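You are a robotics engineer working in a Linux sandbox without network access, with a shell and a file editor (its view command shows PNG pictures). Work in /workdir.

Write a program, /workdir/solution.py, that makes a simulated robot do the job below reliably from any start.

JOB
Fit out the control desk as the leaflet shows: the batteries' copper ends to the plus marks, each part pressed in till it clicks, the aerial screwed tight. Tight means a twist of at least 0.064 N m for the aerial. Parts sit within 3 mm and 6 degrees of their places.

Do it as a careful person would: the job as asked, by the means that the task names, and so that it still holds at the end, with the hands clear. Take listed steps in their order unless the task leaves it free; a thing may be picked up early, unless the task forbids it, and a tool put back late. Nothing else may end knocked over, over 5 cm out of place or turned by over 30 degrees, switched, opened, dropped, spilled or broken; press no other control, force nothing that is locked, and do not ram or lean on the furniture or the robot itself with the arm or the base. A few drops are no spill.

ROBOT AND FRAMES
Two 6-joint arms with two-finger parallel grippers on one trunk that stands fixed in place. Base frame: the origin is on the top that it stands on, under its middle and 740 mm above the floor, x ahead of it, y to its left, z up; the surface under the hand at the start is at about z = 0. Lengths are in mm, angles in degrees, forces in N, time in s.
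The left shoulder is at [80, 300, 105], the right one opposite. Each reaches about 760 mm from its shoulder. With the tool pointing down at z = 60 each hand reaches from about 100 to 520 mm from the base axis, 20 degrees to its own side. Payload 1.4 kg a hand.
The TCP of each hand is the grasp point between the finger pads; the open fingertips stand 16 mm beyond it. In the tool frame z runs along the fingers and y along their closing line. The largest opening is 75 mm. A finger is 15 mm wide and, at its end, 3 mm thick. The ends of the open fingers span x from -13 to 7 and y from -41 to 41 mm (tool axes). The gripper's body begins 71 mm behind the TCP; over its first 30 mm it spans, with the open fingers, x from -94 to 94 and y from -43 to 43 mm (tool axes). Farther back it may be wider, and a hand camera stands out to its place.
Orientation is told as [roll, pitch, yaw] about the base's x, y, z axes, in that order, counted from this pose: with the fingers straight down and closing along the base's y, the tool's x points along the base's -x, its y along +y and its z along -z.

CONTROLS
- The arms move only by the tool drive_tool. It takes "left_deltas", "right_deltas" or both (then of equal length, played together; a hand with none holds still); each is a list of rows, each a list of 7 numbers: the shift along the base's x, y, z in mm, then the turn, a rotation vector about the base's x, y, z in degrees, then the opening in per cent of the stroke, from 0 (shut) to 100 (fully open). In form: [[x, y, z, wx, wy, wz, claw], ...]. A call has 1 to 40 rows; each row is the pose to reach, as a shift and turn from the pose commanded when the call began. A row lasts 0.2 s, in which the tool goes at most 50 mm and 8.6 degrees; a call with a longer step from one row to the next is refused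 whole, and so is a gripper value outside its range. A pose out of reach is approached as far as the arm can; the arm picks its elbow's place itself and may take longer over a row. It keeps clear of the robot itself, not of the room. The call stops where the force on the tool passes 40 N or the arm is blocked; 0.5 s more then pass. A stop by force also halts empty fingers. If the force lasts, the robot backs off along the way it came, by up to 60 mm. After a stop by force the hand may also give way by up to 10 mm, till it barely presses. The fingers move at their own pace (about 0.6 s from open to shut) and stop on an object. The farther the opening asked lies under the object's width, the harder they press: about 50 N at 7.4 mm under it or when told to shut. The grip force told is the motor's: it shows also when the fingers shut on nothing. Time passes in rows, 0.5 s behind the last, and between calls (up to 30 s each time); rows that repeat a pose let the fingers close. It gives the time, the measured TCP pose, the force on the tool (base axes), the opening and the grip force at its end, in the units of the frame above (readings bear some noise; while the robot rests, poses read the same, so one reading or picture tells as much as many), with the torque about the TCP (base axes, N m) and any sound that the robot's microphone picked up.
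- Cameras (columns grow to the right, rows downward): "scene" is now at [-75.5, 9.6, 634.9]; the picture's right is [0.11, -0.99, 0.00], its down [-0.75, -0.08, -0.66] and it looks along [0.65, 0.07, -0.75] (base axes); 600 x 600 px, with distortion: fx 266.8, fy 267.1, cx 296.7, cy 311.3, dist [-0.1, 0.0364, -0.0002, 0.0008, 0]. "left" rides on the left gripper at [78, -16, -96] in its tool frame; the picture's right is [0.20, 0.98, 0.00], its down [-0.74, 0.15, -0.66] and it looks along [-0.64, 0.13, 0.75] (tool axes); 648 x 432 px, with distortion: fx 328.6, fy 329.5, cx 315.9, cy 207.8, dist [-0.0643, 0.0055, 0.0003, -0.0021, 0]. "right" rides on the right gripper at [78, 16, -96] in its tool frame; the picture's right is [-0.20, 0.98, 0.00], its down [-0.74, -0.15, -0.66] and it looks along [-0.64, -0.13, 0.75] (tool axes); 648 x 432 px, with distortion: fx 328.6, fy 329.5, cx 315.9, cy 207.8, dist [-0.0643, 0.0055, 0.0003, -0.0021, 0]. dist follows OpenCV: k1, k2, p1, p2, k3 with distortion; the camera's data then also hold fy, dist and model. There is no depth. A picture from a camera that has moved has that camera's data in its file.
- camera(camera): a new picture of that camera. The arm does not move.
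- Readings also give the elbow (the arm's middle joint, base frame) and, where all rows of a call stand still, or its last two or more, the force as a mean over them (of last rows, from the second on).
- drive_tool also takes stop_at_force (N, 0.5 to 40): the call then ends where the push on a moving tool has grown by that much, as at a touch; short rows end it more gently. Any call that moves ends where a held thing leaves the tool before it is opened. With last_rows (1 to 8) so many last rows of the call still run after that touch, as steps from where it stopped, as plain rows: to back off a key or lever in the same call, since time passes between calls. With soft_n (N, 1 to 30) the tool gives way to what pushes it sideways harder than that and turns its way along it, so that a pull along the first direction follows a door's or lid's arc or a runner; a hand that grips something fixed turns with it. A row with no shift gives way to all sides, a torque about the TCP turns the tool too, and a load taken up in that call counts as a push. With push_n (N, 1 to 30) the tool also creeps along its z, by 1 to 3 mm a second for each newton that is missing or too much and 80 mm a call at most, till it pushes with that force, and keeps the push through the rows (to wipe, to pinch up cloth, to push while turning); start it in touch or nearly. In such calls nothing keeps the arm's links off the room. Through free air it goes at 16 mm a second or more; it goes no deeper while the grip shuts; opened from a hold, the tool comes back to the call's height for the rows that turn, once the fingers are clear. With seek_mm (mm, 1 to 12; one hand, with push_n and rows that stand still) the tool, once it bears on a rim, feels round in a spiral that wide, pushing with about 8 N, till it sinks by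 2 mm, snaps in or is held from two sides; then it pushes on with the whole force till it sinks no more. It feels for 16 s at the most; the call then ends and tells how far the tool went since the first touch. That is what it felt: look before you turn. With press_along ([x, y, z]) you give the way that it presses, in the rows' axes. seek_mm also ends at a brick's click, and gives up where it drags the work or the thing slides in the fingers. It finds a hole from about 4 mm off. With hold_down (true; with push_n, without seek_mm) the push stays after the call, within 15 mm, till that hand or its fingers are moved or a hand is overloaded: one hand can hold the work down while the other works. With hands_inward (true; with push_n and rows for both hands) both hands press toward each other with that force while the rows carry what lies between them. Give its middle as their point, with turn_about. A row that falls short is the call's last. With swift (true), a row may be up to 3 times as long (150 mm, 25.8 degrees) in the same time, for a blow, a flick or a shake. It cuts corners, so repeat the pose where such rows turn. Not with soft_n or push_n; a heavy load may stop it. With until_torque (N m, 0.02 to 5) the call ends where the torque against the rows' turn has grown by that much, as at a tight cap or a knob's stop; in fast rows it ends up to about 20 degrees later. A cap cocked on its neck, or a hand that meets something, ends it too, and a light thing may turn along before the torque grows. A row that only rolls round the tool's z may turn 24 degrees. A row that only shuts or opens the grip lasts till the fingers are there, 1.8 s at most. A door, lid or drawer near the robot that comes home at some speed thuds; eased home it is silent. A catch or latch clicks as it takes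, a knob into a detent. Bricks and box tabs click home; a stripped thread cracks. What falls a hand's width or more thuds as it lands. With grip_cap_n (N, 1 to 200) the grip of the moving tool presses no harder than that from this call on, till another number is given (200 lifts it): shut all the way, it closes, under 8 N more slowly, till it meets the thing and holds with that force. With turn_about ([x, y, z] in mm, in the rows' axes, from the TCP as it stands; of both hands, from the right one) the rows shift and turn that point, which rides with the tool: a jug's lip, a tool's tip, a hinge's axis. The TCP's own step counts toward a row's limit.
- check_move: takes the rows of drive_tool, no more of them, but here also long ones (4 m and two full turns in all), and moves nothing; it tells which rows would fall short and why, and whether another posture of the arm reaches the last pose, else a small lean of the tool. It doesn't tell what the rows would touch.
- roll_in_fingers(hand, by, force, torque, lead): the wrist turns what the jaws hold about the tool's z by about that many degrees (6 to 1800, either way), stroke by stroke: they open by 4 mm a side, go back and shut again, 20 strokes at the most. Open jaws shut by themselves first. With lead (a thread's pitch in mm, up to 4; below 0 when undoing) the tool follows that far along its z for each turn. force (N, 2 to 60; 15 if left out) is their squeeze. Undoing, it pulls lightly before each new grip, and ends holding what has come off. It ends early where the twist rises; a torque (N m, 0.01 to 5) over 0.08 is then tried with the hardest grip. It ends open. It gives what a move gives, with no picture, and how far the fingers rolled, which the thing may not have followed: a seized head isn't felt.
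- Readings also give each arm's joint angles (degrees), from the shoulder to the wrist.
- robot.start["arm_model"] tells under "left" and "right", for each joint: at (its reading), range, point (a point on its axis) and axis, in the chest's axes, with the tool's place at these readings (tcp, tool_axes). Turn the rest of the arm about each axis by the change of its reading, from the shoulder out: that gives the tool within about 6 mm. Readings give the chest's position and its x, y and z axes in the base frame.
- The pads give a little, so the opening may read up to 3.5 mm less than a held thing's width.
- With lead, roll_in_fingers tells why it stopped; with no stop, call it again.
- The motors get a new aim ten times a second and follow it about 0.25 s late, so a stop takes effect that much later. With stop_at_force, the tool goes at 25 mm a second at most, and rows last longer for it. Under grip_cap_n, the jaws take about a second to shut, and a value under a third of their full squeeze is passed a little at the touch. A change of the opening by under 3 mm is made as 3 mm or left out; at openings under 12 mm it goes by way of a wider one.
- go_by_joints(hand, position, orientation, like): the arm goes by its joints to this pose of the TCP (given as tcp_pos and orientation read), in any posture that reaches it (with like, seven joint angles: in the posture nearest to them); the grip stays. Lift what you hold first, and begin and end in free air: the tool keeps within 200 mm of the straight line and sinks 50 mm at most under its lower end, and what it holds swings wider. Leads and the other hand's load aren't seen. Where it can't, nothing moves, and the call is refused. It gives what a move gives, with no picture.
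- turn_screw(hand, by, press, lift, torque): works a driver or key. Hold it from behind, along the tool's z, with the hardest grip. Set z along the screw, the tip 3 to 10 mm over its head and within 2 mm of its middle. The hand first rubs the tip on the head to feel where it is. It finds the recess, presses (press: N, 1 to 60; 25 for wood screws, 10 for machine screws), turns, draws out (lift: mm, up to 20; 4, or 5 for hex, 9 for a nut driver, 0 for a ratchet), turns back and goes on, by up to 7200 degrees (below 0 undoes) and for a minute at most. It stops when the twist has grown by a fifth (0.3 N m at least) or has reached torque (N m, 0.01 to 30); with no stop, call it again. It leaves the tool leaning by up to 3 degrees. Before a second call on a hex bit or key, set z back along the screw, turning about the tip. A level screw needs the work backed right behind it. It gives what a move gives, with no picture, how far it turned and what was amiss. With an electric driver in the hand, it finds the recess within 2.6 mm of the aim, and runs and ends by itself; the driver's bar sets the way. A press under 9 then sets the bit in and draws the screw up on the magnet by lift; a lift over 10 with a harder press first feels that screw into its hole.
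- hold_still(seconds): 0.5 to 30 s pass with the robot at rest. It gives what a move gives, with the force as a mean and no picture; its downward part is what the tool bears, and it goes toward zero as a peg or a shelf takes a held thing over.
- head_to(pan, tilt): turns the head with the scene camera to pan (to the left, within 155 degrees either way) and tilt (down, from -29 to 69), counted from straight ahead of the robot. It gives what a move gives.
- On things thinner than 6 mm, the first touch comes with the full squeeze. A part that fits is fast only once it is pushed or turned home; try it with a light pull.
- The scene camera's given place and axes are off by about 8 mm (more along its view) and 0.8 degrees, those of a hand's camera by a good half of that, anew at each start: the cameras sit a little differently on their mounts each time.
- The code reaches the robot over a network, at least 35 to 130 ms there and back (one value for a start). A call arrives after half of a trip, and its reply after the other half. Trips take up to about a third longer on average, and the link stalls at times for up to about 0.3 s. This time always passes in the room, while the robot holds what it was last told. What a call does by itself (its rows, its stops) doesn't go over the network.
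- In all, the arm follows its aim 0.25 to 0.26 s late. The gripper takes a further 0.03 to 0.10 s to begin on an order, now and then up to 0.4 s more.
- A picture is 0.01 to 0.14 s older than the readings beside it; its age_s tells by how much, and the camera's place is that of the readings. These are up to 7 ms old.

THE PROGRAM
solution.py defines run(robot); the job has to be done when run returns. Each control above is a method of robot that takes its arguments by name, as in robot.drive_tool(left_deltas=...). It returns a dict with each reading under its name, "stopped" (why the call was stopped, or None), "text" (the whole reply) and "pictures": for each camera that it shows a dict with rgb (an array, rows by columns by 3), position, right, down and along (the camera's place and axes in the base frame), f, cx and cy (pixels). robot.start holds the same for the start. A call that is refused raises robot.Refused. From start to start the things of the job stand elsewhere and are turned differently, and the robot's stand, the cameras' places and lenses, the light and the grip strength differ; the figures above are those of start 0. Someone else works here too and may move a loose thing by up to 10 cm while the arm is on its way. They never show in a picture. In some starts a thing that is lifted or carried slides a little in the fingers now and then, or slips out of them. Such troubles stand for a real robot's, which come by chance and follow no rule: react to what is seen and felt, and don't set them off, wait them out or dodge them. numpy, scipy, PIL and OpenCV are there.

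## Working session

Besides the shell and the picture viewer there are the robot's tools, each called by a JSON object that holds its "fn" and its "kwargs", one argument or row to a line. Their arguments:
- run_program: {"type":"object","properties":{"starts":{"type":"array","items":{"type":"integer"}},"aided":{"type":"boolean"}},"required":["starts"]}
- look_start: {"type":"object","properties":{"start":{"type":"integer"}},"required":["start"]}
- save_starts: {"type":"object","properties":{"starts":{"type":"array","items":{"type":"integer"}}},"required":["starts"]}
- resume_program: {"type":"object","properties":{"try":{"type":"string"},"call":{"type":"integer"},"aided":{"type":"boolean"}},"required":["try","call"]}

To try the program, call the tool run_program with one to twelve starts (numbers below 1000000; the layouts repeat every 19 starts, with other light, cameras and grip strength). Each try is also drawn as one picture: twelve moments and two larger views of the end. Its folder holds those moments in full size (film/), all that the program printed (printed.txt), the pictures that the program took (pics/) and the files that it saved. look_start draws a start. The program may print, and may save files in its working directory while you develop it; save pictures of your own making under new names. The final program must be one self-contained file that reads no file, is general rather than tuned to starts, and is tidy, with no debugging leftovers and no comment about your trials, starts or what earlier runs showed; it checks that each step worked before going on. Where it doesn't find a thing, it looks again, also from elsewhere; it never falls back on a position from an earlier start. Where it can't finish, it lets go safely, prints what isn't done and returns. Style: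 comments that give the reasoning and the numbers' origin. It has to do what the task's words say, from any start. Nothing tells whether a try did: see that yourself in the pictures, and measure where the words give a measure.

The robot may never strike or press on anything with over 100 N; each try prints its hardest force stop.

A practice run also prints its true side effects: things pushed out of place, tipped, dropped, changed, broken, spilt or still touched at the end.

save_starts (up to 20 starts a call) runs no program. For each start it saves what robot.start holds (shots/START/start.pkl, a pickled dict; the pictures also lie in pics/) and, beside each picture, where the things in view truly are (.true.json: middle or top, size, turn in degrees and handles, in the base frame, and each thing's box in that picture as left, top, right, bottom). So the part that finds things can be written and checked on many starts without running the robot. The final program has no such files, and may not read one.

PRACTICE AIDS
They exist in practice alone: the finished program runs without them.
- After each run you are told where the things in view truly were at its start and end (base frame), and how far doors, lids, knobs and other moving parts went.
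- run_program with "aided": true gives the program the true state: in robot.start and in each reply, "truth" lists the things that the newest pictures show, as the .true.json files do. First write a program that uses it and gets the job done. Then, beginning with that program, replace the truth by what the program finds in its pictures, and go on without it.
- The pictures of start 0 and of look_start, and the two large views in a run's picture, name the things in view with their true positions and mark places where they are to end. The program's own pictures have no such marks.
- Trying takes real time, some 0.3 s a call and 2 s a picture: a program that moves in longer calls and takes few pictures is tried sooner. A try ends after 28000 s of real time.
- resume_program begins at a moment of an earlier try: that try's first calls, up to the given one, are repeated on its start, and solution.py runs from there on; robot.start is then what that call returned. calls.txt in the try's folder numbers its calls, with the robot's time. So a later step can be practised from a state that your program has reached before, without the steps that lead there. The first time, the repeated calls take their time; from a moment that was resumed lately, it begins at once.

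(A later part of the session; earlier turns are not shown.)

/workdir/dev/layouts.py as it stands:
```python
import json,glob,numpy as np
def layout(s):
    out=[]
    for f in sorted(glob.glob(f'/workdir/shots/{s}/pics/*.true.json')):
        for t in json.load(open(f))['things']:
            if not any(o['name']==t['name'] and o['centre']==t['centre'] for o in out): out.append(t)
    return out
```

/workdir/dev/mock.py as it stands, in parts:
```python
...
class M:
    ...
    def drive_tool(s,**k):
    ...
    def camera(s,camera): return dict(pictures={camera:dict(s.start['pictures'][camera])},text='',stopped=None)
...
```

```bash
cd /workdir; grep -n -E "short|NOPLAN|SETBACK" runs/031_*/dev.txt | cut -c1-260; cat runs/026_start129/printed.txt; cat src/65_planning.py
```

```text
runs/031_start123/dev.txt:45:  #21 check l 31r [  -4.8   24.9  -88.8    7.5   18.2 -133.7  100. ] t None !! left hand would fall short: row 24, 25, 26, 27, 28, 29, 30, 31 (row 24: the arm would meet the robot's body; short by 2.0 mm and 150.0 degrees; another 
runs/031_start123/dev.txt:46:SETBACK the robot won't bring its arm that way
runs/031_start123/dev.txt:198:NOPLAN [(array([163.4, 326.8,  12.8]), array([-0.3,  0. ,  1. ]), np.float64(1.0))] [319.2  45.9   9. ] [512.9  87.2   0. ] -1.41
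runs/031_start123/dev.txt:199:SETBACK no battery is found that can be taken
runs/031_start123/dev.txt:204:NOPLAN [(array([161. , 328.3,  12.9]), array([-0.3, -0. ,  1. ]), np.float64(0.99))] [326.9  46.7   9. ] [512.9  87.2   0. ] -1.41
runs/031_start123/dev.txt:205:SETBACK no battery is found that can be taken
runs/031_start123/dev.txt:549:  #359 check r 4r [-32.5 -37.9 -32.3  -8.6   7.6   0.3   0. ] t None !! right hand would fall short: row 2, 3, 4 (row 2: the arm would meet the robot's body; short by 9.0 mm and 2.0 degrees; no clear posture reaches the last pose 
runs/031_start127/dev.txt:114:SETBACK the battery isn't as it was last seen
runs/031_start127/dev.txt:165:  #103 check l 18r [-242.8  264.8  -42.1   10.6  -10.   -73.6   29.7] t None !! left hand would fall short: row 17 (row 17: the arm would meet the robot's body; short by 6.0 mm and 0.0 degrees; another posture of the arm reaches t
runs/031_start127/dev.txt:166:SETBACK the robot won't bring its arm that way
runs/031_start127/dev.txt:173:SETBACK the battery isn't as it was last seen
runs/031_start129/dev.txt:149:SETBACK the battery isn't as it was last seen
runs/031_start129/dev.txt:322:SETBACK the fingers missed the battery cover
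runs/031_start129/dev.txt:643:  #418 check l 31r [  -9.5    4.5  -12.7   81.7    1.2 -160.    52.9] t None !! left hand would fall short: row 25, 26, 27, 28, 29, 30, 31 (row 25: joint 4 at its end (1 is at the shoulder); short by 5.0 mm and 197.0 degrees; anot
runs/031_start129/dev.txt:644:SETBACK the robot won't bring its arm that way
runs/031_start131/dev.txt:283:SETBACK the battery cover isn't as it was last seen
runs/031_start131/dev.txt:313:SETBACK the fingers missed the battery cover
runs/031_start131/dev.txt:333:SETBACK the battery cover isn't as it was last seen
runs/031_start131/dev.txt:404:SETBACK the radio module isn't as it was last seen
battery: the battery isn't as it was last seen
battery: the fingers don't get to their place
battery: the fingers don't get to their place
battery: the fingers don't get to their place
battery: the fingers don't get to their place
battery: there is no room to take the battery that way
battery: no battery is found that can be taken
battery: no battery is found that can be taken
battery: no battery is found that can be taken
battery: no battery is found that can be taken
battery: no battery is found that can be taken
battery: no battery is found that can be taken
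battery: no battery is found that can be taken
battery: no battery is found that can be taken
The desk is fitted out.


# ---------------------------------------------------------------------------
# Planning: routes through joint space, grasps, and where to set a part down to take it anew
# ---------------------------------------------------------------------------

PARKED = {hand: np.array([25.0 * side, -20.0, 65.0, 75.0, 0.0, 0.0]) for hand, side in SIDE.items()}
ROUTE_MARGIN = 25.0  # the arm trails its command and cuts corners
HOVER = 45.0  # from this far back along the fingers the camera has the part in full view
LIFT = 35.0
SLACK = 4.0  # each finger passes a part by this much
REGRASP = 60.0  # what setting a part down and taking it again costs, in the units of tool_costs


def other_hand(hand):
    return "right" if hand == "left" else "left"


def room_at(arm, q, spheres, boxes):
    """The clearance of the arm at each of a stack of read joint angles."""
    own = carried(arm.calibration.tool(arm.hand, q), spheres)
    return np.minimum(clearance(np.concatenate([own, link_spheres(arm.hand, q)], -2), boxes), own_clearance(arm.hand, q, spheres) + 5)


def find_route(arm, goal, boxes, opening=0.0):
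    """The cheapest way to the goal, straight or by way of lifted postures."""
    hand, spheres, ends = arm.hand, arm.spheres(opening), np.array([arm.q, goal])
    nodes = [*ends]
    for q in ends:
        tool = forward(hand, q)
        inward = unit((BASE[hand] - tool[:3, 3]) * [1, 1, 0])
        nodes += [solve(hand, shift(*(up * UP + back * inward)) @ tool) for up, back in ((35, 0), (80, 10), (130, 60), (60, -60))]
        nodes.append(np.r_[np.clip(q[0], -50, 50), PARKED[hand][1:5], q[5]])
    nodes = np.array([np.clip(q, JOINT_MIN + 2, JOINT_MAX - 2) for q in nodes if np.isfinite(q).all()])
    end_room, end_places = room_at(arm, ends, spheres, boxes), forward(hand, ends)[:, :3, 3]

    def leg_cost(a, b):
        rows = len(joints_between(hand, a, b))
        q = np.linspace(a, b, 2 * rows + 1)[1:]
        # Near its two ends the route can't have more room than they have.
        away = norm(forward(hand, q)[:, None, :3, 3] - end_places)
        wanted = np.minimum(ROUTE_MARGIN, (end_room + 0.4 * away).min(1))
        room = room_at(arm, q, spheres, boxes)
        if room.min() < min(end_room.min(), 3) - 3:
            return np.inf
        needed = np.minimum(wanted - 2, 0.4 * wanted)
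        return rows + 1 + 0.4 * np.maximum(wanted - room, 0).sum() + 20 * np.maximum(needed - room, 0).sum()

    cost, before, waiting = np.r_[0.0, np.full(len(nodes) - 1, np.inf)], {}, set(range(len(nodes)))
    while 1 in waiting:
        here = min(waiting, key=lambda k: cost[k])
        if cost[here] == np.inf:
            raise OutOfReach(f"no clear way for the {hand} arm")
        waiting.remove(here)
        for there in sorted(waiting):
            if 1 in waiting and cost[here] + 2 < min(cost[there], cost[1]):
                through = cost[here] + leg_cost(nodes[here], nodes[there])
                if through < cost[there]:
                    cost[there], before[there] = through, here
    route = [1]
    while before[route[0]]:
        route.insert(0, before[route[0]])
    return nodes[route]


def back_off(kind, in_hand):
    """The shift, in the tool's frame, that takes the open fingers clear of a part that lies so between them.

    They go back along themselves. From the top of the aerial the wrist can't rise that far, so they leave it sideways.
    """
    skin = apply(in_hand, kind.skin)
    depth = TIP - np.where(abs(skin[..., 0]) < 12, skin[..., 2], TIP).min(-1)[..., None]
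    return np.where(depth > 50, (-28.0, 0.0, -15.0), -np.maximum(depth + 14, HOVER) * UP)


def way_in(tools, back):
    """The poses that the hand passes between a grasp and the hover before it, and the one to which it lifts the part."""
    steps = shift(*np.moveaxis(back[..., None] * [0, 0.27, 0.58, 1], -2, 0))
    return np.concatenate([tools[..., None, :, :] @ steps, shift(z=[LIFT]) @ tools[..., None, :, :]], -3)


def tool_costs(bench, arm, thing, tools, in_hand, widths, leeway=0.0):
    """What speaks against taking or leaving the thing at each of a stack of tool poses; inf where it can't be done.

    Once a move is under way, a leeway (mm and degrees) keeps small changes from undoing its plan.
    """
    hand, shape, leeway = arm.hand, tools.shape[:-2], leeway + bench.leeway
    tools, widths = tools.reshape(-1, 4, 4), np.broadcast_to(widths, shape).ravel()
    backs = np.broadcast_to(back_off(thing.kind, in_hand), shape + (3,)).reshape(-1, 3)
    lean = angle_between(tools[:, :3, 2], -UP)
    costs = np.where(lean < 62 + 2 * leeway, 0.15 * lean, np.inf)
    for _, failed, extra in [failure for failure in bench.failures if failure[0] == hand]:
        costs[(norm(tools[:, :3, 3] - failed[:3, 3]) < 12) & (norm(tools[:, :3, :3] - failed[:3, :3]).max(-1) < 0.1)] += extra
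    chosen = np.flatnonzero(costs < np.inf)
    stops = way_in(tools[chosen], backs[chosen])
    q = arm.calibration.joints(hand, stops)
    spare = joint_room(q).min(1)
    costs[chosen] += np.where(spare > 3 - leeway, np.maximum(15 - spare, 0), np.inf)
    costs[chosen] += 0.01 * abs(np.nan_to_num(q[:, 0, 5])) + 0.05 * np.maximum(norm(tools[chosen, :3, 3] - BASE[hand]) - 380, 0)
    groups = (bench.floor(), placed(bench.desk, DESK_BULK),
              bench.clutter(thing) + arm_boxes(other_hand(hand), PARKED[other_hand(hand)]))
    for width in np.unique(widths):
        live, own = (widths[chosen] == width) & (costs[chosen] < np.inf), hand_spheres(hand, width + 2 * SLACK)
        spheres = np.concatenate([carried(stops[live], own), link_spheres(hand, q[live])], -2)
        for boxes, plenty, passed in zip(groups, (4, 6, 12), (1, 5, 5)):  # leaving never brings the ground nearer
            room = clearance(spheres[:, :passed], boxes, plenty).min(1)
            costs[chosen[live]] += np.where(room > 0.7 - leeway, 40 * (1 - room / plenty) ** 2, np.inf)
        live &= costs[chosen] < np.inf
        room = own_clearance(hand, q[live][:, [0, 3, 4]], own).min(1)  # near its own body the robot has the last word
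        costs[chosen[live]] += np.where(room > -2 - leeway - bench.leeway, 2 * np.maximum(16 - room, 0), np.inf)
    return costs.reshape(shape)


def hold_costs(bench, arms, thing, poses, holds=None):
    """For the thing at each of the poses, each hand and each hold: the least cost over its twins, and that tool pose."""
    kind = thing.kind
    tools = poses[:, None, None] @ kind.twins[None, None] @ kind.holds[None, :, None]
    costs = np.full((len(poses), len(arms), *tools.shape[1:3]), np.inf)
    for side, arm in enumerate(arms):
        for_arm = slice(None) if holds is None else holds[side]
        if len(kind.holds[for_arm]):
            costs[:, side][:, for_arm] = tool_costs(bench, arm, thing, tools[:, for_arm], inverse(kind.holds[for_arm, None]),
                                                    kind.widths[for_arm, None])
    costs += (bench.mishaps + 10 * (np.arange(len(kind.holds)) >= kind.fitting))[:, None]  # the spare holds are less firm
    return costs.min(-1), np.take_along_axis(tools[:, None], costs.argmin(-1)[..., None, None, None], 3)[:, :, :, 0]


def free_placements(bench, thing, rest, count):
    """Poses for the thing on level ground with room round it, at some spread places."""
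    kind = thing.kind
    x, y = grid(np.arange(-230, 131, 15.0), np.arange(-285, 286, 15.0))
    spots = apply(bench.board, np.c_[x, y, np.zeros(len(x))])
    spots[:, 2] = Ground((bench.board, BOARD_HALF)).height(spots)
    size = norm(apply(rest, kind.shape.corners)[:, :2]).max() + 4
    probes = np.c_[spots[:, :2], np.full(len(x), BOARD_TOP + 2), np.full(len(x), size)][:, None]
    room = clearance(probes, placed(bench.desk, DESK_BULK) + bench.clutter(thing), 70)
    even = (abs((abs(np.c_[x, y]) - BOARD_HALF).max(1)) > size + 10) & (clearance(probes, placed(bench.board, PEGS)) > 8)
    cramped = np.maximum(220 - norm(spots[:, None] - [*BASE.values(), (0, 0, 0)]).min(1), 0)  # by the robot's own body
    merit = np.where(even & (room > 12), room - 0.15 * norm(spots - (290, 0, 0)) - 0.6 * cramped, -np.inf)
    chosen = []
    while len(chosen) < count and merit.max() > -np.inf:
        chosen.append(spots[merit.argmax()])
        merit[norm(spots - chosen[-1]) < 100] = -np.inf
    alike = np.sum((rest @ kind.twins @ inverse(rest))[:, 2, 2] > 0.9999)  # turns about the vertical that change nothing
    return np.array([shift(*spot) @ rot_z(yaw) @ rest for spot in chosen for yaw in np.arange(0, 360 / alike, 30)]).reshape(-1, 4, 4)


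def turning_room(bench, arm, seat, in_hand):
    """The aerial's poses along the longest clockwise turn, in steps of 8 degrees, that the hand can make with it."""
    poses = seat.local @ rot_z(np.arange(360, -361, -8.0))
    q = arm.calibration.joints(arm.hand, bench.desk @ poses @ inverse(in_hand))
    clear = joint_room(q) > 6
    if clear.any():
        idle = other_hand(arm.hand)
        boxes = bench.obstacles(seat) + arm_boxes(idle, PARKED[idle])
        clear[clear] = room_at(arm, q[clear], hand_spheres(arm.hand, 24), boxes) > 12
    runs = np.cumsum(~clear)
    return poses[clear & (runs == np.bincount(runs, clear).argmax())]


def fit_costs(bench, arms, thing, seat):
    """For each hand and hold, what speaks against fitting the thing so, and the tool's pose."""
    kind = thing.kind
    costs, tools = (each[0] for each in hold_costs(bench, arms, thing, (bench.desk @ seat.local)[None]))
    sight = angle_between((kind.holds @ nominal_mount("left"))[:, :3, 3] + seat.local[2, 3] * UP, UP)
    costs += 3 * abs(sight - np.clip(sight, *kind.sight))
    costs[:, kind.fitting:] = np.inf
    return costs, tools


class Plan:
    """How to take a thing, and where to put it: on the ground, or in its seat if stopover is None."""

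    def __init__(self, cost, thing, arm, hold, tool, stopover=None):
        self.cost, self.thing, self.arm, self.hold, self.tool, self.stopover = cost, thing, arm, hold, tool, stopover
        self.in_hand, self.width = inverse(thing.kind.holds[hold]), thing.kind.widths[hold]
        self.back = back_off(thing.kind, self.in_hand)


def plan_move(bench, arms, thing, seat, stops):
    """The first move of the cheapest chain of grasps that ends with the thing in its seat, setting it down at most stops times."""
    take, tools = (each[0] for each in hold_costs(bench, arms, thing, thing.pose[None]))
    fit_in = fit_costs(bench, arms, thing, seat)[0]
    onward, choice = fit_in, np.full(fit_in.shape, -1)
    if stops and take.min() < np.inf:
        # A part that has fallen oddly may have to be turned about as it lies, before it can be tipped over.
        odd = [rest for rest in thing.kind.rests[2:] if stops > 1 and angle_between(rest[2, :3], thing.pose[2, :3]) < 30]
        stopovers = np.concatenate([free_placements(bench, thing, rest, 2 + stops * 2) for rest in thing.kind.steady[:stops] + odd])
        # With one stop only the holds that are good at one end or the other matter.
        useful = (take < take.min() + 30) | (fit_in < fit_in.min() + 20) if stops == 1 else None
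        there = hold_costs(bench, arms, thing, stopovers, useful)[0]
        for _ in range(2 * stops - 1 if len(stopovers) else 0):
            via = there + REGRASP + (there + onward).min((1, 2))[:, None, None]
            onward, choice = np.minimum(fit_in, via.min(0)), np.where(fit_in <= via.min(0), -1, via.argmin(0))
    total = take + onward
    best = np.unravel_index(total.argmin(), total.shape)
    return Plan(total[best], thing, arms[best[0]], best[1], tools[best], stopovers[choice[best]] if choice[best] >= 0 else None)


def best_plan(bench, arms, seat):
    """The simplest good plan for any loose part that suits the seat."""
    plans = []
    for stops, good_enough in enumerate((85, 200, np.inf)):
        for thing in bench.loose(seat.kind):
            plans.append(plan_move(bench, arms, thing, seat, stops))
            if stops and plans[-1].cost < good_enough:
                break
        best = min(plans, key=lambda plan: plan.cost, default=None)
        if best is not None and best.cost < good_enough:
            return best
    return None
```

```bash
cd /workdir; ls runs/026_start129; head -c 1500 runs/026_start129/calls.txt; wc runs/026_start129/calls.txt; grep -n -E "PLAN|hover|found battery \[|SURVEY" runs/031_start129/dev.txt | head -40 | cut -c1-200; python3 - <<'E'
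import sys; sys.path.insert(0,'/workdir/dev')
from layouts import layout
for t in layout(129%19): print(t['name'],t['centre'],t['yaw'],t.get('size'))
E
```

```text
calls.txt
film
film.png
pics
printed.txt
solution.py
1 5.6 s drive_tool
2 8.0 s drive_tool
3 8.1 s camera
4 13.8 s drive_tool
5 13.9 s camera
6 19.1 s drive_tool
7 19.2 s camera
8 30.7 s drive_tool
9 34.5 s drive_tool
10 34.5 s camera
11 40.6 s drive_tool
12 40.6 s camera
13 45.8 s drive_tool
14 45.9 s camera
15 54.0 s drive_tool
16 54.1 s camera
17 61.4 s drive_tool
18 65.0 s drive_tool
19 65.1 s camera
20 72.1 s drive_tool
21 74.2 s drive_tool
22 74.3 s camera
23 76.6 s check_move
24 79.2 s drive_tool
25 79.3 s camera
26 81.2 s drive_tool
27 82.2 s drive_tool
28 83.2 s drive_tool
29 84.1 s drive_tool
30 85.1 s drive_tool
31 86.1 s drive_tool
32 87.9 s drive_tool
33 87.9 s camera
34 91.0 s drive_tool
35 91.1 s camera
36 92.8 s drive_tool
37 93.9 s drive_tool
38 93.9 s camera
39 95.1 s drive_tool
40 95.9 s drive_tool
41 96.7 s drive_tool
42 97.5 s drive_tool
43 98.2 s drive_tool
44 99.0 s drive_tool
45 99.8 s drive_tool
46 100.6 s drive_tool
47 101.9 s drive_tool
48 102.0 s camera
49 104.0 s drive_tool
50 105.4 s drive_tool
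51 106.7 s drive_tool
52 107.5 s drive_tool
53 108.5 s drive_tool
54 110.3 s drive_tool
55 110.3 s camera
56 116.2 s drive_tool
57 116.3 s camera
58 117.9 s drive_tool
59 118.9 s drive_tool
60 119.9 s drive_tool
61 120.8 s drive_tool
62 121.8 s drive_tool
63 122.8 s drive_tool
64 124.6 s drive_tool
65 124.7 s camera
66 129.8 s drive_tool
67 129.9 s camera
68 131.8 s drive_tool
69 132.8 s drive_tool
70 132.8 s camera
71 133.9 s drive_tool
72 134.7 s drive_tool
73 135.5 s drive_tool
74 136.3 s drive_tool
75 13  747  2988 16475 runs/026_start129/calls.txt
12:    found battery [504.7 134.1   7.1] up [ 0. -0.  1.] 0.66 []
18:    found battery [474.9 232.1  16.4] up [0. 0. 1.] 0.98 []
19:    found battery [506.2 138.8   6.6] up [-0.  0.  1.] 1.0 ['battery']
20:    found battery [509.3 -52.6   6.8] up [0. 0. 1.] 0.5 []
21:    found battery [261.3 238.3  15.8] up [ 0. -0.  1.] 0.92 []
35:    found battery [501.9 140.9   6.3] up [ 0. -0.  1.] 1.0 ['battery']
36:    found battery [198.6 316.5  16.2] up [-0.  0.  1.] 0.93 []
45:SURVEY [3.8 3.9 3.1 4.1] [0, 0, 0, 0, 0, 0, 0] [318.8  36.3] -0.75
46:PLAN battery [198.6 316.5  15.9] left 0 5.06 False
51:   hover battery [195.8 318.8  15.8] moved [3.7 0.5] cost 4.27 score 0.93 rise 1.39
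96:PLAN battery [253.2 242.6  15.9] left 0 11.46 False
99:   hover battery [254.7 241.7  16. ] moved [1.7 0.3] cost 3.96 score 0.92 rise 0.34
144:PLAN battery [470.7 234.   15.8] left 0 10.1 False
148:    found battery [494.5 237.6   4.8] up [0. 0. 1.] 0.93 []
151:PLAN battery [498.5 146.8   6.9] left 19 159.8 True
154:   hover battery [500.9 142.7   6.9] moved [4.7 0. ] cost 37.51 score 1.0 rise -1.51
179:    found battery [208.1 -96.3  15.9] up [-0. -0.  1.] 0.7 ['battery']
180:PLAN battery [208.1 -96.3  15.8] right 5 7.02 False
185:   hover battery [205.1 -94.7  16. ] moved [3.5 1.4] cost 3.75 score 0.7 rise 0.35
250:PLAN battery [495.5 235.4   6.9] left 0 50.74 False
254:   hover battery [494.5 236.2   6.9] moved [1.3 0.3] cost 63.52 score 0.93 rise -1.33
301:PLAN battery cover [ 375.  -275.7   30.5] right 2 4.27 False
305:   hover battery cover [ 368.6 -275.8   41. ] moved [14.5 23.5] cost 6.48 score 0.61 rise -5.18
308:   hover battery cover [ 389.4 -264.3   21.4] moved [30.8 19.6] cost 4.23 score 0.61 rise -6.0
311:   hover battery cover [ 381.2 -266.9   34.5] moved [16.1 15.2] cost 5.13 score 0.61 rise -6.0
327:PLAN battery cover [ 392.  -272.5   21.2] right 7 4.79 False
330:   hover battery cover [ 392.7 -271.4   24.1] moved [3.2 0.3] cost 2.07 score 0.89 rise -5.74
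378:PLAN radio module [ 281.6 -229.    26.3] right 1 13.53 False
382:   hover radio module [ 282.  -228.4   26.3] moved [0.8 0.7] cost 2.63 score 0.94 rise -2.97
429:PLAN trim knob [ 218.9 -156.6   18.6] right 2 6.73 False
433:   hover trim knob [ 216.5 -158.7   18.6] moved [3.2 1.1] cost 2.38 score 0.77 rise -1.32
481:PLAN arming plug [ 230.9 -226.1   17.9] right 24 131.45 True
484:   hover arming plug [ 225.8 -226.6   17.9] moved [5.1 0.2] cost 0.38 score 0.72 rise -3.36
512:PLAN arming plug [ 381.  -165.4   17.9] right 7 50.93 False
515:   hover arming plug [ 380.5 -161.5   17.9] moved [4.  0.2] cost 7.99 score 0.84 rise -4.64
612:PLAN joystick module [393.1 246.1  24.9] left 13 157.4 True
616:   hover joystick module [393.  245.4  24.9] moved [0.7 0.7] cost 0.78 score 0.98 rise -2.82
642:PLAN joystick module [ 209.1 -126.3   25.2] left 5 92.25 True
646:PLAN joystick module [ 209.1 -126.3   25.2] right 5 100.59 True
652:   hover joystick module [ 209.1 -124.8   24.9] moved [1.5 0.8] cost 8.14 score 0.71 rise 0.28
control desk [282.0, 32.0, 35.0] -64.0 [234.0, 134.0, 52.0]
battery [196.0, 320.0, 16.0] -60.0 [50.0, 14.0, 14.0]
battery [255.0, 245.0, 16.0] 90.0 [50.0, 14.0, 14.0]
battery [501.0, 149.0, 7.0] 92.0 [50.0, 14.0, 14.0]
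battery [469.0, 241.0, 16.0] -91.0 [50.0, 14.0, 14.0]
battery cover [405.0, -263.0, 20.0] 40.0 [124.0, 84.0, 22.0]
radio module [292.0, -221.0, 26.0] -75.0 [43.0, 26.0, 34.0]
trim knob [223.0, -154.0, 19.0] 144.0 [26.0, 26.0, 19.0]
arming plug [239.0, -222.0, 18.0] 136.0 [18.0, 18.0, 36.0]
joystick module [393.0, 250.0, 25.0] -74.0 [31.0, 31.0, 56.0]
joystick module [455.0, -50.0, 25.0] 17.0 [31.0, 31.0, 56.0]
aerial [350.0, 318.0, 55.0] -90.0 [18.0, 18.0, 92.0]Traceback (most recent call last):
  File "<stdin>", line 3, in <module>
KeyError: 'yaw'
```

```bash
cd /workdir; cat src/55_arm.py; cat src/45_desk.py src/46_room.py | grep -n -i -E "leaflet|BOARD_" 
```

```text
# ---------------------------------------------------------------------------
# Moving one arm. Poses handed to an Arm are true ones; it turns them into readings.
# ---------------------------------------------------------------------------

ROW_MM, ROW_DEGREES = 42.0, 8.0  # a little under what one row may do
JOINT_STIFFNESS = np.array([80.0, 140.0, 70.0, 10.0, 10.0, 10.0])  # N m / rad, from pressing on a firm top


def poses_between(start, end, mm, degrees):
    """Evenly spaced poses on the straight way to end, the last being end."""
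    step = gap(start, end)
    count = int(max(1, np.ceil(norm(step[:3]) / mm), np.ceil(norm(step[3:]) / degrees)))
    return [nudged(start, step * (k + 1) / count) for k in range(count)]


def joints_between(hand, start, end):
    """Joint angles on the straight way through joint space, one row apart."""
    probe = forward(hand, np.linspace(start, end, 9))
    turns = np.degrees(Rotation.from_matrix(probe[1:, :3, :3] @ np.swapaxes(probe[:-1, :3, :3], 1, 2)).magnitude())
    rows = 8 * max(norm(np.diff(probe[:, :3, 3], axis=0)).max() / ROW_MM, turns.max() / ROW_DEGREES)
    return np.linspace(start, end, int(np.ceil(max(rows, abs(end - start).max() / 12, 1))) + 1)[1:]


class Setback(Exception):
    """A step didn't work out; the job goes on from whatever is seen next."""


class Stopped(Setback):
    """A call ended before its last row."""


class OutOfReach(Setback):
    pass


class Arm:
    def __init__(self, robot, hand, calibration):
        self.robot, self.hand, self.calibration = robot, hand, calibration
        self.mount, self.balance = nominal_mount(hand), np.ones(3)
        self.opening = OPEN  # as asked for
        self.load = None  # the Thing in the fingers
        self.in_hand = STILL  # its pose in the tool's frame
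        self.earlier = []  # the views in which it lay so
        self.taken_at = STILL  # the tool's pose when it took hold
        self.sounds = []
        self.note(robot.start)
        self.aim = self.read  # the commanded pose, which the rows count from

    def listen(self, reply):
        self.sounds += [line for line in reply.get("text", "").splitlines() if line.startswith("heard")]
        return reply

    @property
    def clicked(self):
        return any(word in sound for sound in self.sounds for word in ("snap", "click"))

    def note(self, reply):
        self.read = shift(*reply[self.hand + "_tcp_pos"])
        turn = Rotation.from_euler("xyz", reply[self.hand + "_orientation"], degrees=True)
        self.read[:3, :3] = turn.as_matrix() @ TOOL_DOWN[:3, :3]
        self.q = solve(self.hand, self.read)
        self.width = reply[self.hand + "_gripper_width"]
        self.force = np.array(reply[self.hand + "_wrist_force"])
        self.moment = np.array(reply[self.hand + "_moment"])  #DEV

    @property
    def tool(self):
        return self.calibration.tool(self.hand, self.q)

    def reading_for(self, tool):
        reading = forward(self.hand, self.calibration.joints(self.hand, tool))
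        if not np.isfinite(reading).all():
            raise OutOfReach("a pose is out of reach")
        return reading

    def spheres(self, opening=0.0):
        """The hand and what it holds, in the tool's frame."""
        own = hand_spheres(self.hand, max(self.width, opening))
        return own if self.load is None else np.r_[own, carried(self.in_hand, self.load.kind.spheres)]

    def rows(self, aims):
        return [[*map(float, gap(self.aim, aim)), 100 * self.opening / OPEN] for aim in aims]

    def play(self, aims, opening=None, **options):
        """Drives through the aims, one a row. The fingers go to a new opening half way."""
        aims = [pose for a, b in zip([self.aim, *aims], aims) for pose in poses_between(a, b, 48.0, 8.4)]
        kept = len(aims) // 2
        while len(aims):
            rows = self.rows(aims[:40])
            if opening is not None and kept < len(rows):
                self.opening = float(np.clip(opening, 0, OPEN))
                rows[max(kept, 0):] = self.rows(aims[max(kept, 0):40])
            # A rotation vector wraps round at half a turn, so a call ends before that.
            count = next((k for k, row in enumerate(rows) if norm(row[3:6]) > 170), len(rows))
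            reply = self.listen(self.robot.drive_tool(**{self.hand + "_deltas": rows[:count]}, **options))
            self.note(reply)
            self.aim, aims, kept = aims[count - 1], aims[count:], kept - count
            if reply["stopped"]:
                self.aim = self.read
                raise Stopped(reply["stopped"])
            if "out of reach" in reply["text"]:
                self.aim = self.read
                raise OutOfReach("the arm fell short of a pose")

    def along(self, route):
        """The aims along a route of read joint angles."""
        route = [solve(self.hand, self.aim), *route]
        return forward(self.hand, np.concatenate([joints_between(self.hand, a, b) for a, b in zip(route, route[1:])]))

    def follow(self, route, opening=None):
        """Drives through free air."""
        self.play(self.along(route), opening)
        mm, degrees = apart(self.aim, self.read)
        if mm > 6 or degrees > 2.5:  # more than friction explains: an earlier stop has moved the commanded pose
            self.aim = self.read

    def allows(self, aims):
        """Whether the robot itself would go through these aims. It only has to be asked near its own body."""
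        if own_clearance(self.hand, solve(self.hand, np.array(aims)), self.spheres()).min() > 45:
            return True
        return "short" not in self.listen(self.robot.check_move(**{self.hand + "_deltas": self.rows(aims)}))["text"]

    def can_pass(self, route, tools):
        """Whether it would follow the route and then go through these poses."""
        aims = self.along(route)
        return self.allows([*aims[::-1][::len(aims) // 30 + 1][::-1], *self.reading_for(tools)])

    def straight(self, tool, mm=12.0):
        self.play(poses_between(self.aim, self.reading_for(tool), mm, 5.0))

    def rise(self, height, mm=7.0):
        """Goes straight up, and tells whether the hand did rise. A part that holds it down would drag the desk along."""
        start = self.tool
        with suppress(Stopped):
            self.straight(shift(z=height) @ start, mm)
        return (self.tool - start)[2, 3] > 0.5 * height - 3

    def ease(self, tool, steps):
        """Goes to the pose in a few short calls. Friction leaves the hand a millimetre or two
        off its command, so each call also makes up for most of the last one's miss."""
        start, way = self.read, gap(self.read, self.reading_for(tool))
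        for done in range(steps):
            miss = gap(self.read, nudged(start, way * done / steps))
            self.play(poses_between(self.aim, nudged(self.aim, way / steps + 0.7 * miss), 6.0, 3.0))
        log("    ease miss", gap(self.tool, tool))  #DEV

    def lower(self, most):
        """Goes straight down in short steps until the hand no longer follows. Friction alone can hold back one step, but not two."""
        heights = [np.inf, self.read[2, 3]]
        for _ in np.arange(0, most, 2.5):
            self.play([shift(z=-2.5) @ self.aim])
            heights.append(self.read[2, 3])
            if heights[-3] - heights[-1] < 2.0:
                break

    def pushing(self, aim, force):
        """The command that makes the soft joints push the held part straight down while the hand stays at aim."""
        q = solve(self.hand, aim)
        tools = forward(self.hand, q + np.r_[np.zeros((1, 6)), 0.1 * np.eye(6)])
        heights = apply(tools @ self.in_hand, [self.load.kind.middle])[:, 0, 2]
        levers = np.degrees(heights[0] - heights[1:]) / 0.1 / 1000  # m
        return forward(self.hand, np.clip(q + np.degrees(force * levers / JOINT_STIFFNESS), JOINT_MIN + 1, JOINT_MAX - 1))

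    def grip(self, opening, **options):
        self.play([self.aim], opening, **options)

    def view(self, picture, tool=None):
        tool = self.tool if tool is None else tool
        view = View(picture, tool @ self.mount, self.balance)
        cover_hand(view, tool, self.width)
        return view

    def look(self):
        return self.view(self.listen(self.robot.camera(camera=self.hand))["pictures"][self.hand])


class Push:
    """A downward push, from where the arm has been lined up."""

    def __init__(self, arm):
        self.arm, self.rest, self.force = arm, arm.aim, 0.0

    def to(self, force):
        arm = self.arm
        self.rest = shift(z=arm.read[2, 3] - self.rest[2, 3]) @ self.rest  # it follows the part as that sinks
        aims = [arm.aim]
        for step in np.linspace(self.force, force, max(4, int(abs(force - self.force) / 5) + 2))[1:]:
            aims += poses_between(aims[-1], arm.pushing(self.rest, step), 25.0, ROW_DEGREES)
        if force > self.force and not arm.allows(aims):
            raise OutOfReach("the arm can't push there")
        self.force = force
        arm.play(aims[1:] + aims[-1:])

    def release(self):
        """The links bend under a hard push, so the height at rest is only read under a light one."""
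        if self.force > 8:
            self.to(2.0)
        self.to(0.0)
8:BOARD_TOP = 9.0
10:DESK_TOP = BOARD_TOP + DESK_HEIGHT
65:    # The search ends short of the board's far edge, as the leaflet behind it is pale too.
163:# What stands round the desk: the board with its holders, and the leaflet.
167:BOARD_HALF = (150.0, 310.0)
170:BOARD_SLAB = box(np.eye(4), (-150, 150), (-310, 310), (-BOARD_TOP, 0))
179:LEAFLET_LEAN = rot_y(30)
180:LEAFLET_SHEET = box(LEAFLET_LEAN, (0, 60), (-210, 210), (0, 305))
181:LEAFLET_BODY = [Solid(apply(LEAFLET_LEAN, list(itertools.product((1, 20), (-210, 210), (0, 305)))), "pale", 50)]
183:MAT_OUTLINE = Outline(Edges.rectangle((0, 0, 0), np.array(BOARD_HALF) - 3, "mat", 8.0, 6.0))
184:_corners = apply(LEAFLET_LEAN, [(0, -210, 150), (0, -210, 1), (0, 210, 1), (0, 210, 150)])
185:LEAFLET_OUTLINE = Outline(*[Edges.line(a, b, outward, "pale", 6.0, 4.0) for a, b, outward in zip(
189:def board_from_above(view):
191:        beyond = (abs(apply(turn, points)[:, :2]) - BOARD_HALF).max(1)
194:    pose, score = match_plan(view, view.like("mat"), shift(z=BOARD_TOP), ((-80, 680), (-560, 560)), template, np.arange(-24, 25, 3.0))
198:def leaflet_from_above(view, board):
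199:    """The leaflet stands behind the board: pale inside its foot and lower sides, not pale outside."""
200:    edges = LEAFLET_OUTLINE.outline[LEAFLET_OUTLINE.outline.points[:, 2] < 70][::2]
202:    poses = board @ shift(BOARD_HALF[0] + x, y, -BOARD_TOP) @ rot_z(yaw)
205:    return fit(LEAFLET_OUTLINE, poses[np.argmax((inside - outside).sum(1))], [view], LEVEL, (4, 3, 2))
```

```bash
cd /workdir; python3 - <<'E'
import glob,json,os,numpy as np
calls=[l.split() for l in open('runs/026_start129/calls.txt')]
P=sorted(glob.glob('runs/026_start129/pics/*.json'),key=lambda f:int(os.path.basename(f).split('_')[0]))
P=[p for p in P if not os.path.basename(p).startswith('000')]
k=0;s=''
for c in calls[:330]:
    if c[3]=='camera':
        j=json.load(open(P[k]));k+=1
        print(s,'| #%s t%s pic %d %s'%(c[0],c[1],k,os.path.basename(P[k-1])),np.round(j['position']),np.round(j['along'],2));s=''
    else: s+=c[3][0]
E
```

```text
dd | #3 t8.1 pic 1 004_left.json [187. 108. 223.] [ 0.67 -0.48 -0.57]
d | #5 t13.9 pic 2 007_left.json [352. 174. 196.] [-0.34 -0.84 -0.42]
d | #7 t19.2 pic 3 010_left.json [145. -26. 196.] [ 0.83  0.37 -0.42]
dd | #10 t34.5 pic 4 014_right.json [206. -77. 224.] [ 0.53  0.64 -0.56]
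d | #12 t40.6 pic 5 017_right.json [138.  81. 198.] [ 0.84 -0.36 -0.42]
d | #14 t45.9 pic 6 020_right.json [ 348. -116.  196.] [-0.33  0.85 -0.42]
d | #16 t54.1 pic 7 023_right.json [ 356. -168.  288.] [-0.1   0.31 -0.94]
dd | #19 t65.1 pic 8 027_left.json [422. 114. 276.] [-0.09  0.36 -0.93]
dd | #22 t74.3 pic 9 031_left.json [431. 182. 284.] [-0.14 -0.27 -0.95]
cd | #25 t79.3 pic 10 035_left.json [154. 384. 178.] [ 0.39 -0.49 -0.78]
ddddddd | #33 t87.9 pic 11 044_left.json [149. 384. 163.] [ 0.4  -0.49 -0.77]
d | #35 t91.1 pic 12 047_left.json [228. 122. 179.] [ 0.39 -0.54 -0.75]
dd | #38 t93.9 pic 13 050_left.json [226. 124. 160.] [ 0.39 -0.54 -0.75]
ddddddddd | #48 t102.0 pic 14 062_left.json [225. 123. 147.] [ 0.39 -0.54 -0.75]
dddddd | #55 t110.3 pic 15 070_left.json [225. 125. 184.] [ 0.39 -0.54 -0.75]
d | #57 t116.3 pic 16 073_left.json [262. 163. 166.] [-0.1   0.68 -0.72]
ddddddd | #65 t124.7 pic 17 082_left.json [264. 162. 152.] [-0.09  0.69 -0.72]
d | #67 t129.9 pic 18 085_left.json [252.  70. 182.] [ 0.39 -0.52 -0.76]
dd | #70 t132.8 pic 19 088_left.json [250.  70. 165.] [ 0.39 -0.52 -0.76]
dddddddd | #79 t140.1 pic 20 098_left.json [249.  70. 150.] [ 0.39 -0.53 -0.75]
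ddddddd | #87 t150.1 pic 21 107_left.json [248.  72. 185.] [ 0.39 -0.53 -0.75]
d | #89 t153.0 pic 22 110_left.json [460. 316. 177.] [ 0.09 -0.62 -0.78]
ddd | #93 t162.9 pic 23 115_left.json [508.  66. 159.] [-0.1   0.68 -0.73]
dddddddd | #102 t173.3 pic 24 125_left.json [352. 112. 272.] [-0.11  0.36 -0.93]
d | #104 t177.5 pic 25 127_left.json [489.  67. 157.] [-0.    0.68 -0.73]
dddddddd | #113 t188.2 pic 26 137_left.json [353. 110. 275.] [-0.1   0.36 -0.93]
d | #115 t192.3 pic 27 140_left.json [508.  48. 158.] [-0.1   0.68 -0.73]
dddddddd | #124 t203.3 pic 28 150_left.json [421. 110. 273.] [-0.11  0.36 -0.93]
dd | #127 t212.8 pic 29 153_left.json [465. 226. 165.] [ 0.22 -0.62 -0.75]
dddddddd | #136 t224.0 pic 30 163_left.json [431. 183. 283.] [-0.14 -0.27 -0.95]
d | #138 t229.2 pic 31 166_left.json [481. 316. 168.] [ 0.11 -0.62 -0.78]
dd | #141 t236.1 pic 32 169_left.json [467. 207. 165.] [ 0.21 -0.62 -0.75]
ddddddd | #149 t244.6 pic 33 178_left.json [473. 204. 155.] [ 0.21 -0.59 -0.78]
dd | #152 t252.4 pic 34 181_left.json [279. 258. 160.] [-0.42  0.54 -0.73]
ddddddddd | #162 t261.9 pic 35 192_left.json [278. 261. 169.] [-0.42  0.53 -0.73]
cdd | #166 t269.9 pic 36 197_left.json [172. 399. 156.] [ 0.48 -0.61 -0.63]
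ddddddd | #174 t278.8 pic 37 205_left.json [177. 390. 143.] [ 0.47 -0.62 -0.63]
d | #176 t282.1 pic 38 207_left.json [188. 128. 160.] [ 0.45 -0.67 -0.59]
dd | #179 t284.8 pic 39 211_left.json [188. 126. 142.] [ 0.44 -0.67 -0.59]
dddddddd | #188 t292.3 pic 40 220_left.json [186. 126. 130.] [ 0.45 -0.67 -0.59]
ddddddd | #196 t302.9 pic 41 229_left.json [181. 135. 164.] [ 0.45 -0.66 -0.6 ]
dd | #199 t310.6 pic 42 232_left.json [350. 181. 273.] [-0.1   0.36 -0.93]
d | #201 t314.4 pic 43 234_left.json [351. 181. 273.] [-0.1   0.36 -0.93]
d | #203 t317.0 pic 44 237_left.json [351. 181. 273.] [-0.1   0.36 -0.93]
d | #205 t320.3 pic 45 239_left.json [351. 181. 273.] [-0.1   0.36 -0.93]
d | #207 t323.9 pic 46 241_left.json [351. 181. 274.] [-0.1   0.36 -0.93]
d | #209 t326.8 pic 47 243_left.json [350. 182. 274.] [-0.1   0.36 -0.93]
d | #211 t330.8 pic 48 245_left.json [350. 181. 274.] [-0.1   0.36 -0.93]
d | #213 t334.4 pic 49 248_left.json [350. 182. 274.] [-0.1   0.36 -0.93]
dd | #216 t342.3 pic 50 251_left.json [399. 464. 286.] [ 0.09 -0.28 -0.95]
d | #218 t347.2 pic 51 253_left.json [238. -50. 289.] [-0.28 -0.1  -0.95]
ddd | #222 t358.6 pic 52 258_right.json [ 262. -203.  254.] [ 0.71 -0.08 -0.7 ]
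d | #224 t365.9 pic 53 260_right.json [ 205. -106.  284.] [-0.02 -0.33 -0.94]
dd | #227 t377.1 pic 54 264_left.json [478. 315. 170.] [ 0.13 -0.62 -0.77]
ddddddd | #235 t386.9 pic 55 272_left.json [485. 317. 150.] [ 0.1  -0.62 -0.78]
d | #237 t390.5 pic 56 274_left.json [220.  58. 180.] [ 0.38 -0.51 -0.77]
dd | #240 t392.9 pic 57 278_left.json [220.  57. 165.] [ 0.39 -0.53 -0.75]
ddddddddd | #250 t401.4 pic 58 288_left.json [219.  58. 148.] [ 0.39 -0.53 -0.75]
dddddd | #257 t410.2 pic 59 295_left.json [219.  58. 186.] [ 0.39 -0.53 -0.76]
dd | #260 t417.3 pic 60 299_right.json [ 314. -324.  167.] [ 0.69  0.43 -0.58]
ddddddd | #268 t425.3 pic 61 307_right.json [ 320. -318.  146.] [ 0.69  0.43 -0.58]
d | #270 t428.9 pic 62 309_right.json [289. -56. 187.] [-0.22  0.77 -0.6 ]
dd | #273 t432.4 pic 63 312_right.json [294. -55. 171.] [-0.22  0.77 -0.59]
dddddddd | #282 t439.4 pic 64 322_right.json [293. -55. 159.] [-0.22  0.78 -0.59]
dddd | #287 t443.7 pic 65 327_right.json [292. -55. 169.] [-0.22  0.77 -0.59]
dddddddddd | #298 t452.6 pic 66 338_right.json [291. -54. 156.] [-0.23  0.77 -0.6 ]
dddddddd | #307 t464.3 pic 67 348_right.json [294. -62. 195.] [-0.23  0.76 -0.6 ]
d | #309 t468.4 pic 68 350_right.json [ 167. -235.  155.] [ 0.88  0.11 -0.46]
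ddddddd | #317 t476.6 pic 69 358_right.json [ 178. -236.  143.] [ 0.87  0.12 -0.48]
d | #319 t479.8 pic 70 360_right.json [196.  54. 170.] [ 0.84  0.31 -0.45]
dd | #322 t481.6 pic 71 363_right.json [195.  55. 159.] [ 0.85  0.3  -0.44]
ddddddd | #330 t488.2 pic 72 372_right.json [195.  53. 144.] [ 0.84  0.31 -0.44]
```

```bash
cd /workdir; cat > solution.py <<'E'
def run(robot):
    print(robot.start["text"][:900])
    robot.camera(camera="left"); robot.camera(camera="scene")
    r = robot.drive_tool(left_deltas=[[0,0,0,0,0,0,robot.start["left_gripper_width"]/0.75]]*2)
    print(r["text"][:500])
E
```

```text
(no output)
```

{"fn": "resume_program", "kwargs": {
  "try": "026_start129",
  "call": 98
}}

```text
start 129: the program ran to its end; ended at 169 s after 3 calls; force stops 0; side effects: co leaflet is still touched; picture: runs/032_start129/film.png
truly, at the start (base frame, mm): control desk middle [282.0, 32.0, 35.0], turned -64.0 degrees; battery middle [196.0, 320.0, 16.0], turned -60.0 degrees; battery middle [255.0, 245.0, 16.0], turned 90.0 degrees; battery middle [501.0, 149.0, 7.0], turned 92.0 degrees; battery middle [469.0, 241.0, 16.0], turned -91.0 degrees; battery cover middle [405.0, -263.0, 20.0], turned 40.0 degrees; radio module middle [292.0, -221.0, 26.0], turned -75.0 degrees; trim knob middle [223.0, -154.0, 19.0], turned 144.0 degrees; arming plug middle [239.0, -222.0, 18.0], turned 136.0 degrees; joystick module middle [393.0, 250.0, 25.0], turned -74.0 degrees; joystick module middle [455.0, -50.0, 25.0], turned 17.0 degrees; aerial middle [350.0, 318.0, 55.0], turned -90.0 degrees; teal t-shirt middle [293.0, -461.0, 32.0], its own corners (two of the hem, then the upper outer ends) [[214.0, -465.0, 1.0], [286.0, -457.0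, 1.0], [342.0, -559.0, 1.0], [238.0, -384.0, 1.0]], the middle of its top edge [377.0, -483.0, 5.0], 21% lying open; control desk leaflet middle [605.0, 91.0, 133.0], turned -88.0 degrees; radio board middle [320.0, 40.0, 12.0], turned -90.0 degrees; duster middle [281.0, 564.0, 18.0], its own corners [[375.0, 616.0, 5.0], [372.0, 529.0, 10.0], [190.0, 557.0, 1.0], [243.0, 650.0, 1.0]], 25% lying open
truly, at the end (base frame, mm): control desk middle [282.0, 32.0, 35.0], turned -64.0 degrees; battery middle [269.0, 57.0, 32.0], turned -64.0 degrees; battery middle [293.0, 6.0, 32.0], turned -64.0 degrees; battery middle [501.0, 149.0, 7.0], turned 92.0 degrees; battery middle [495.0, 241.0, 7.0], turned -89.0 degrees; battery cover middle [405.0, -263.0, 20.0], turned 40.0 degrees; radio module middle [292.0, -221.0, 26.0], turned -75.0 degrees; trim knob middle [223.0, -154.0, 19.0], turned 144.0 degrees; arming plug middle [237.0, -221.0, 18.0], turned 169.0 degrees; joystick module middle [393.0, 250.0, 25.0], turned -74.0 degrees; joystick module middle [455.0, -50.0, 25.0], turned 16.0 degrees; aerial middle [350.0, 318.0, 55.0], turned -90.0 degrees; control desk leaflet middle [606.0, 91.0, 133.0], turned -89.0 degrees; radio board middle [320.0, 40.0, 12.0], turned -90.0 degrees; teal t-shirt middle [293.0, -461.0, 32.0], its own corners (two of the hem, then the upper outer ends) [[214.0, -465.0, 1.0], [286.0, -457.0, 1.0], [342.0, -559.0, 1.0], [238.0, -384.0, 1.0]], the middle of its top edge [377.0, -483.0, 5.0], 21% lying open
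time: 168.0
left_tcp_pos: [494.6, 146.0, 24.1]
left_orientation: [0.3, -2.0, 88.0]
left_wrist_force: [0.1, -0.2, 3.3]
left_moment: [0.04, 0.1, 0.0]
left_gripper_width: 22.6
left_grip_force: 0.1
left_joint angles: [14.9, 43.7, 0.0, 66.9, 70.1, 91.9, 102.9]
left_elbow: [255.9, 248.2, 296.0]
right_tcp_pos: [284.9, -403.6, 408.6]
right_orientation: [-0.3, -59.7, -24.7]
right_wrist_force: [-0.1, -0.2, 0.1]
right_moment: [0.0, -0.01, 0.06]
right_gripper_width: 75.1
right_grip_force: 0.0
right_joint angles: [-24.3, -20.0, 0.0, 65.4, 74.8, 90.6, 0.2]
right_elbow: [-3.9, -270.9, 353.0]
left joints allow a turn about the tool's z of: [230.0, -10.0]
chest position: [0.1, 0.1, 105.0]
chest axes: [[1.0, 0.0, 0.0], [0.0, 1.0, 0.0], [0.0, 0.0, 1.0]]
head pan, tilt: [8.0, 50.5]
time: 169.2
left_tcp_pos: [494.5, 146.0, 24.0]
left_orientation: [0.3, -2.0, 88.0]
left_wrist_force: [-0.1, -0.6, 2.7]
left_mean force: [-0.3, -0.4, 2.87]
left_moment: [0.02, 0.08, -0.01]
left_gripper_width: 22.6
left_grip_force: 0.0
left_joint angles: [14.9, 43.7, 0.0, 66.9, 70.2, 91.9, 102.9]
left_elbow: [255.9, 248.2, 296.0]
right_tcp_pos: [284.9, -403.6, 408.6]
right_orientation: [-0.3, -59.7, -24.7]
right_wrist_force: [0.0, -0.3, 0.6]
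right_mean force: [-0.05, -0.11, 0.24]
right_moment: [0.
```

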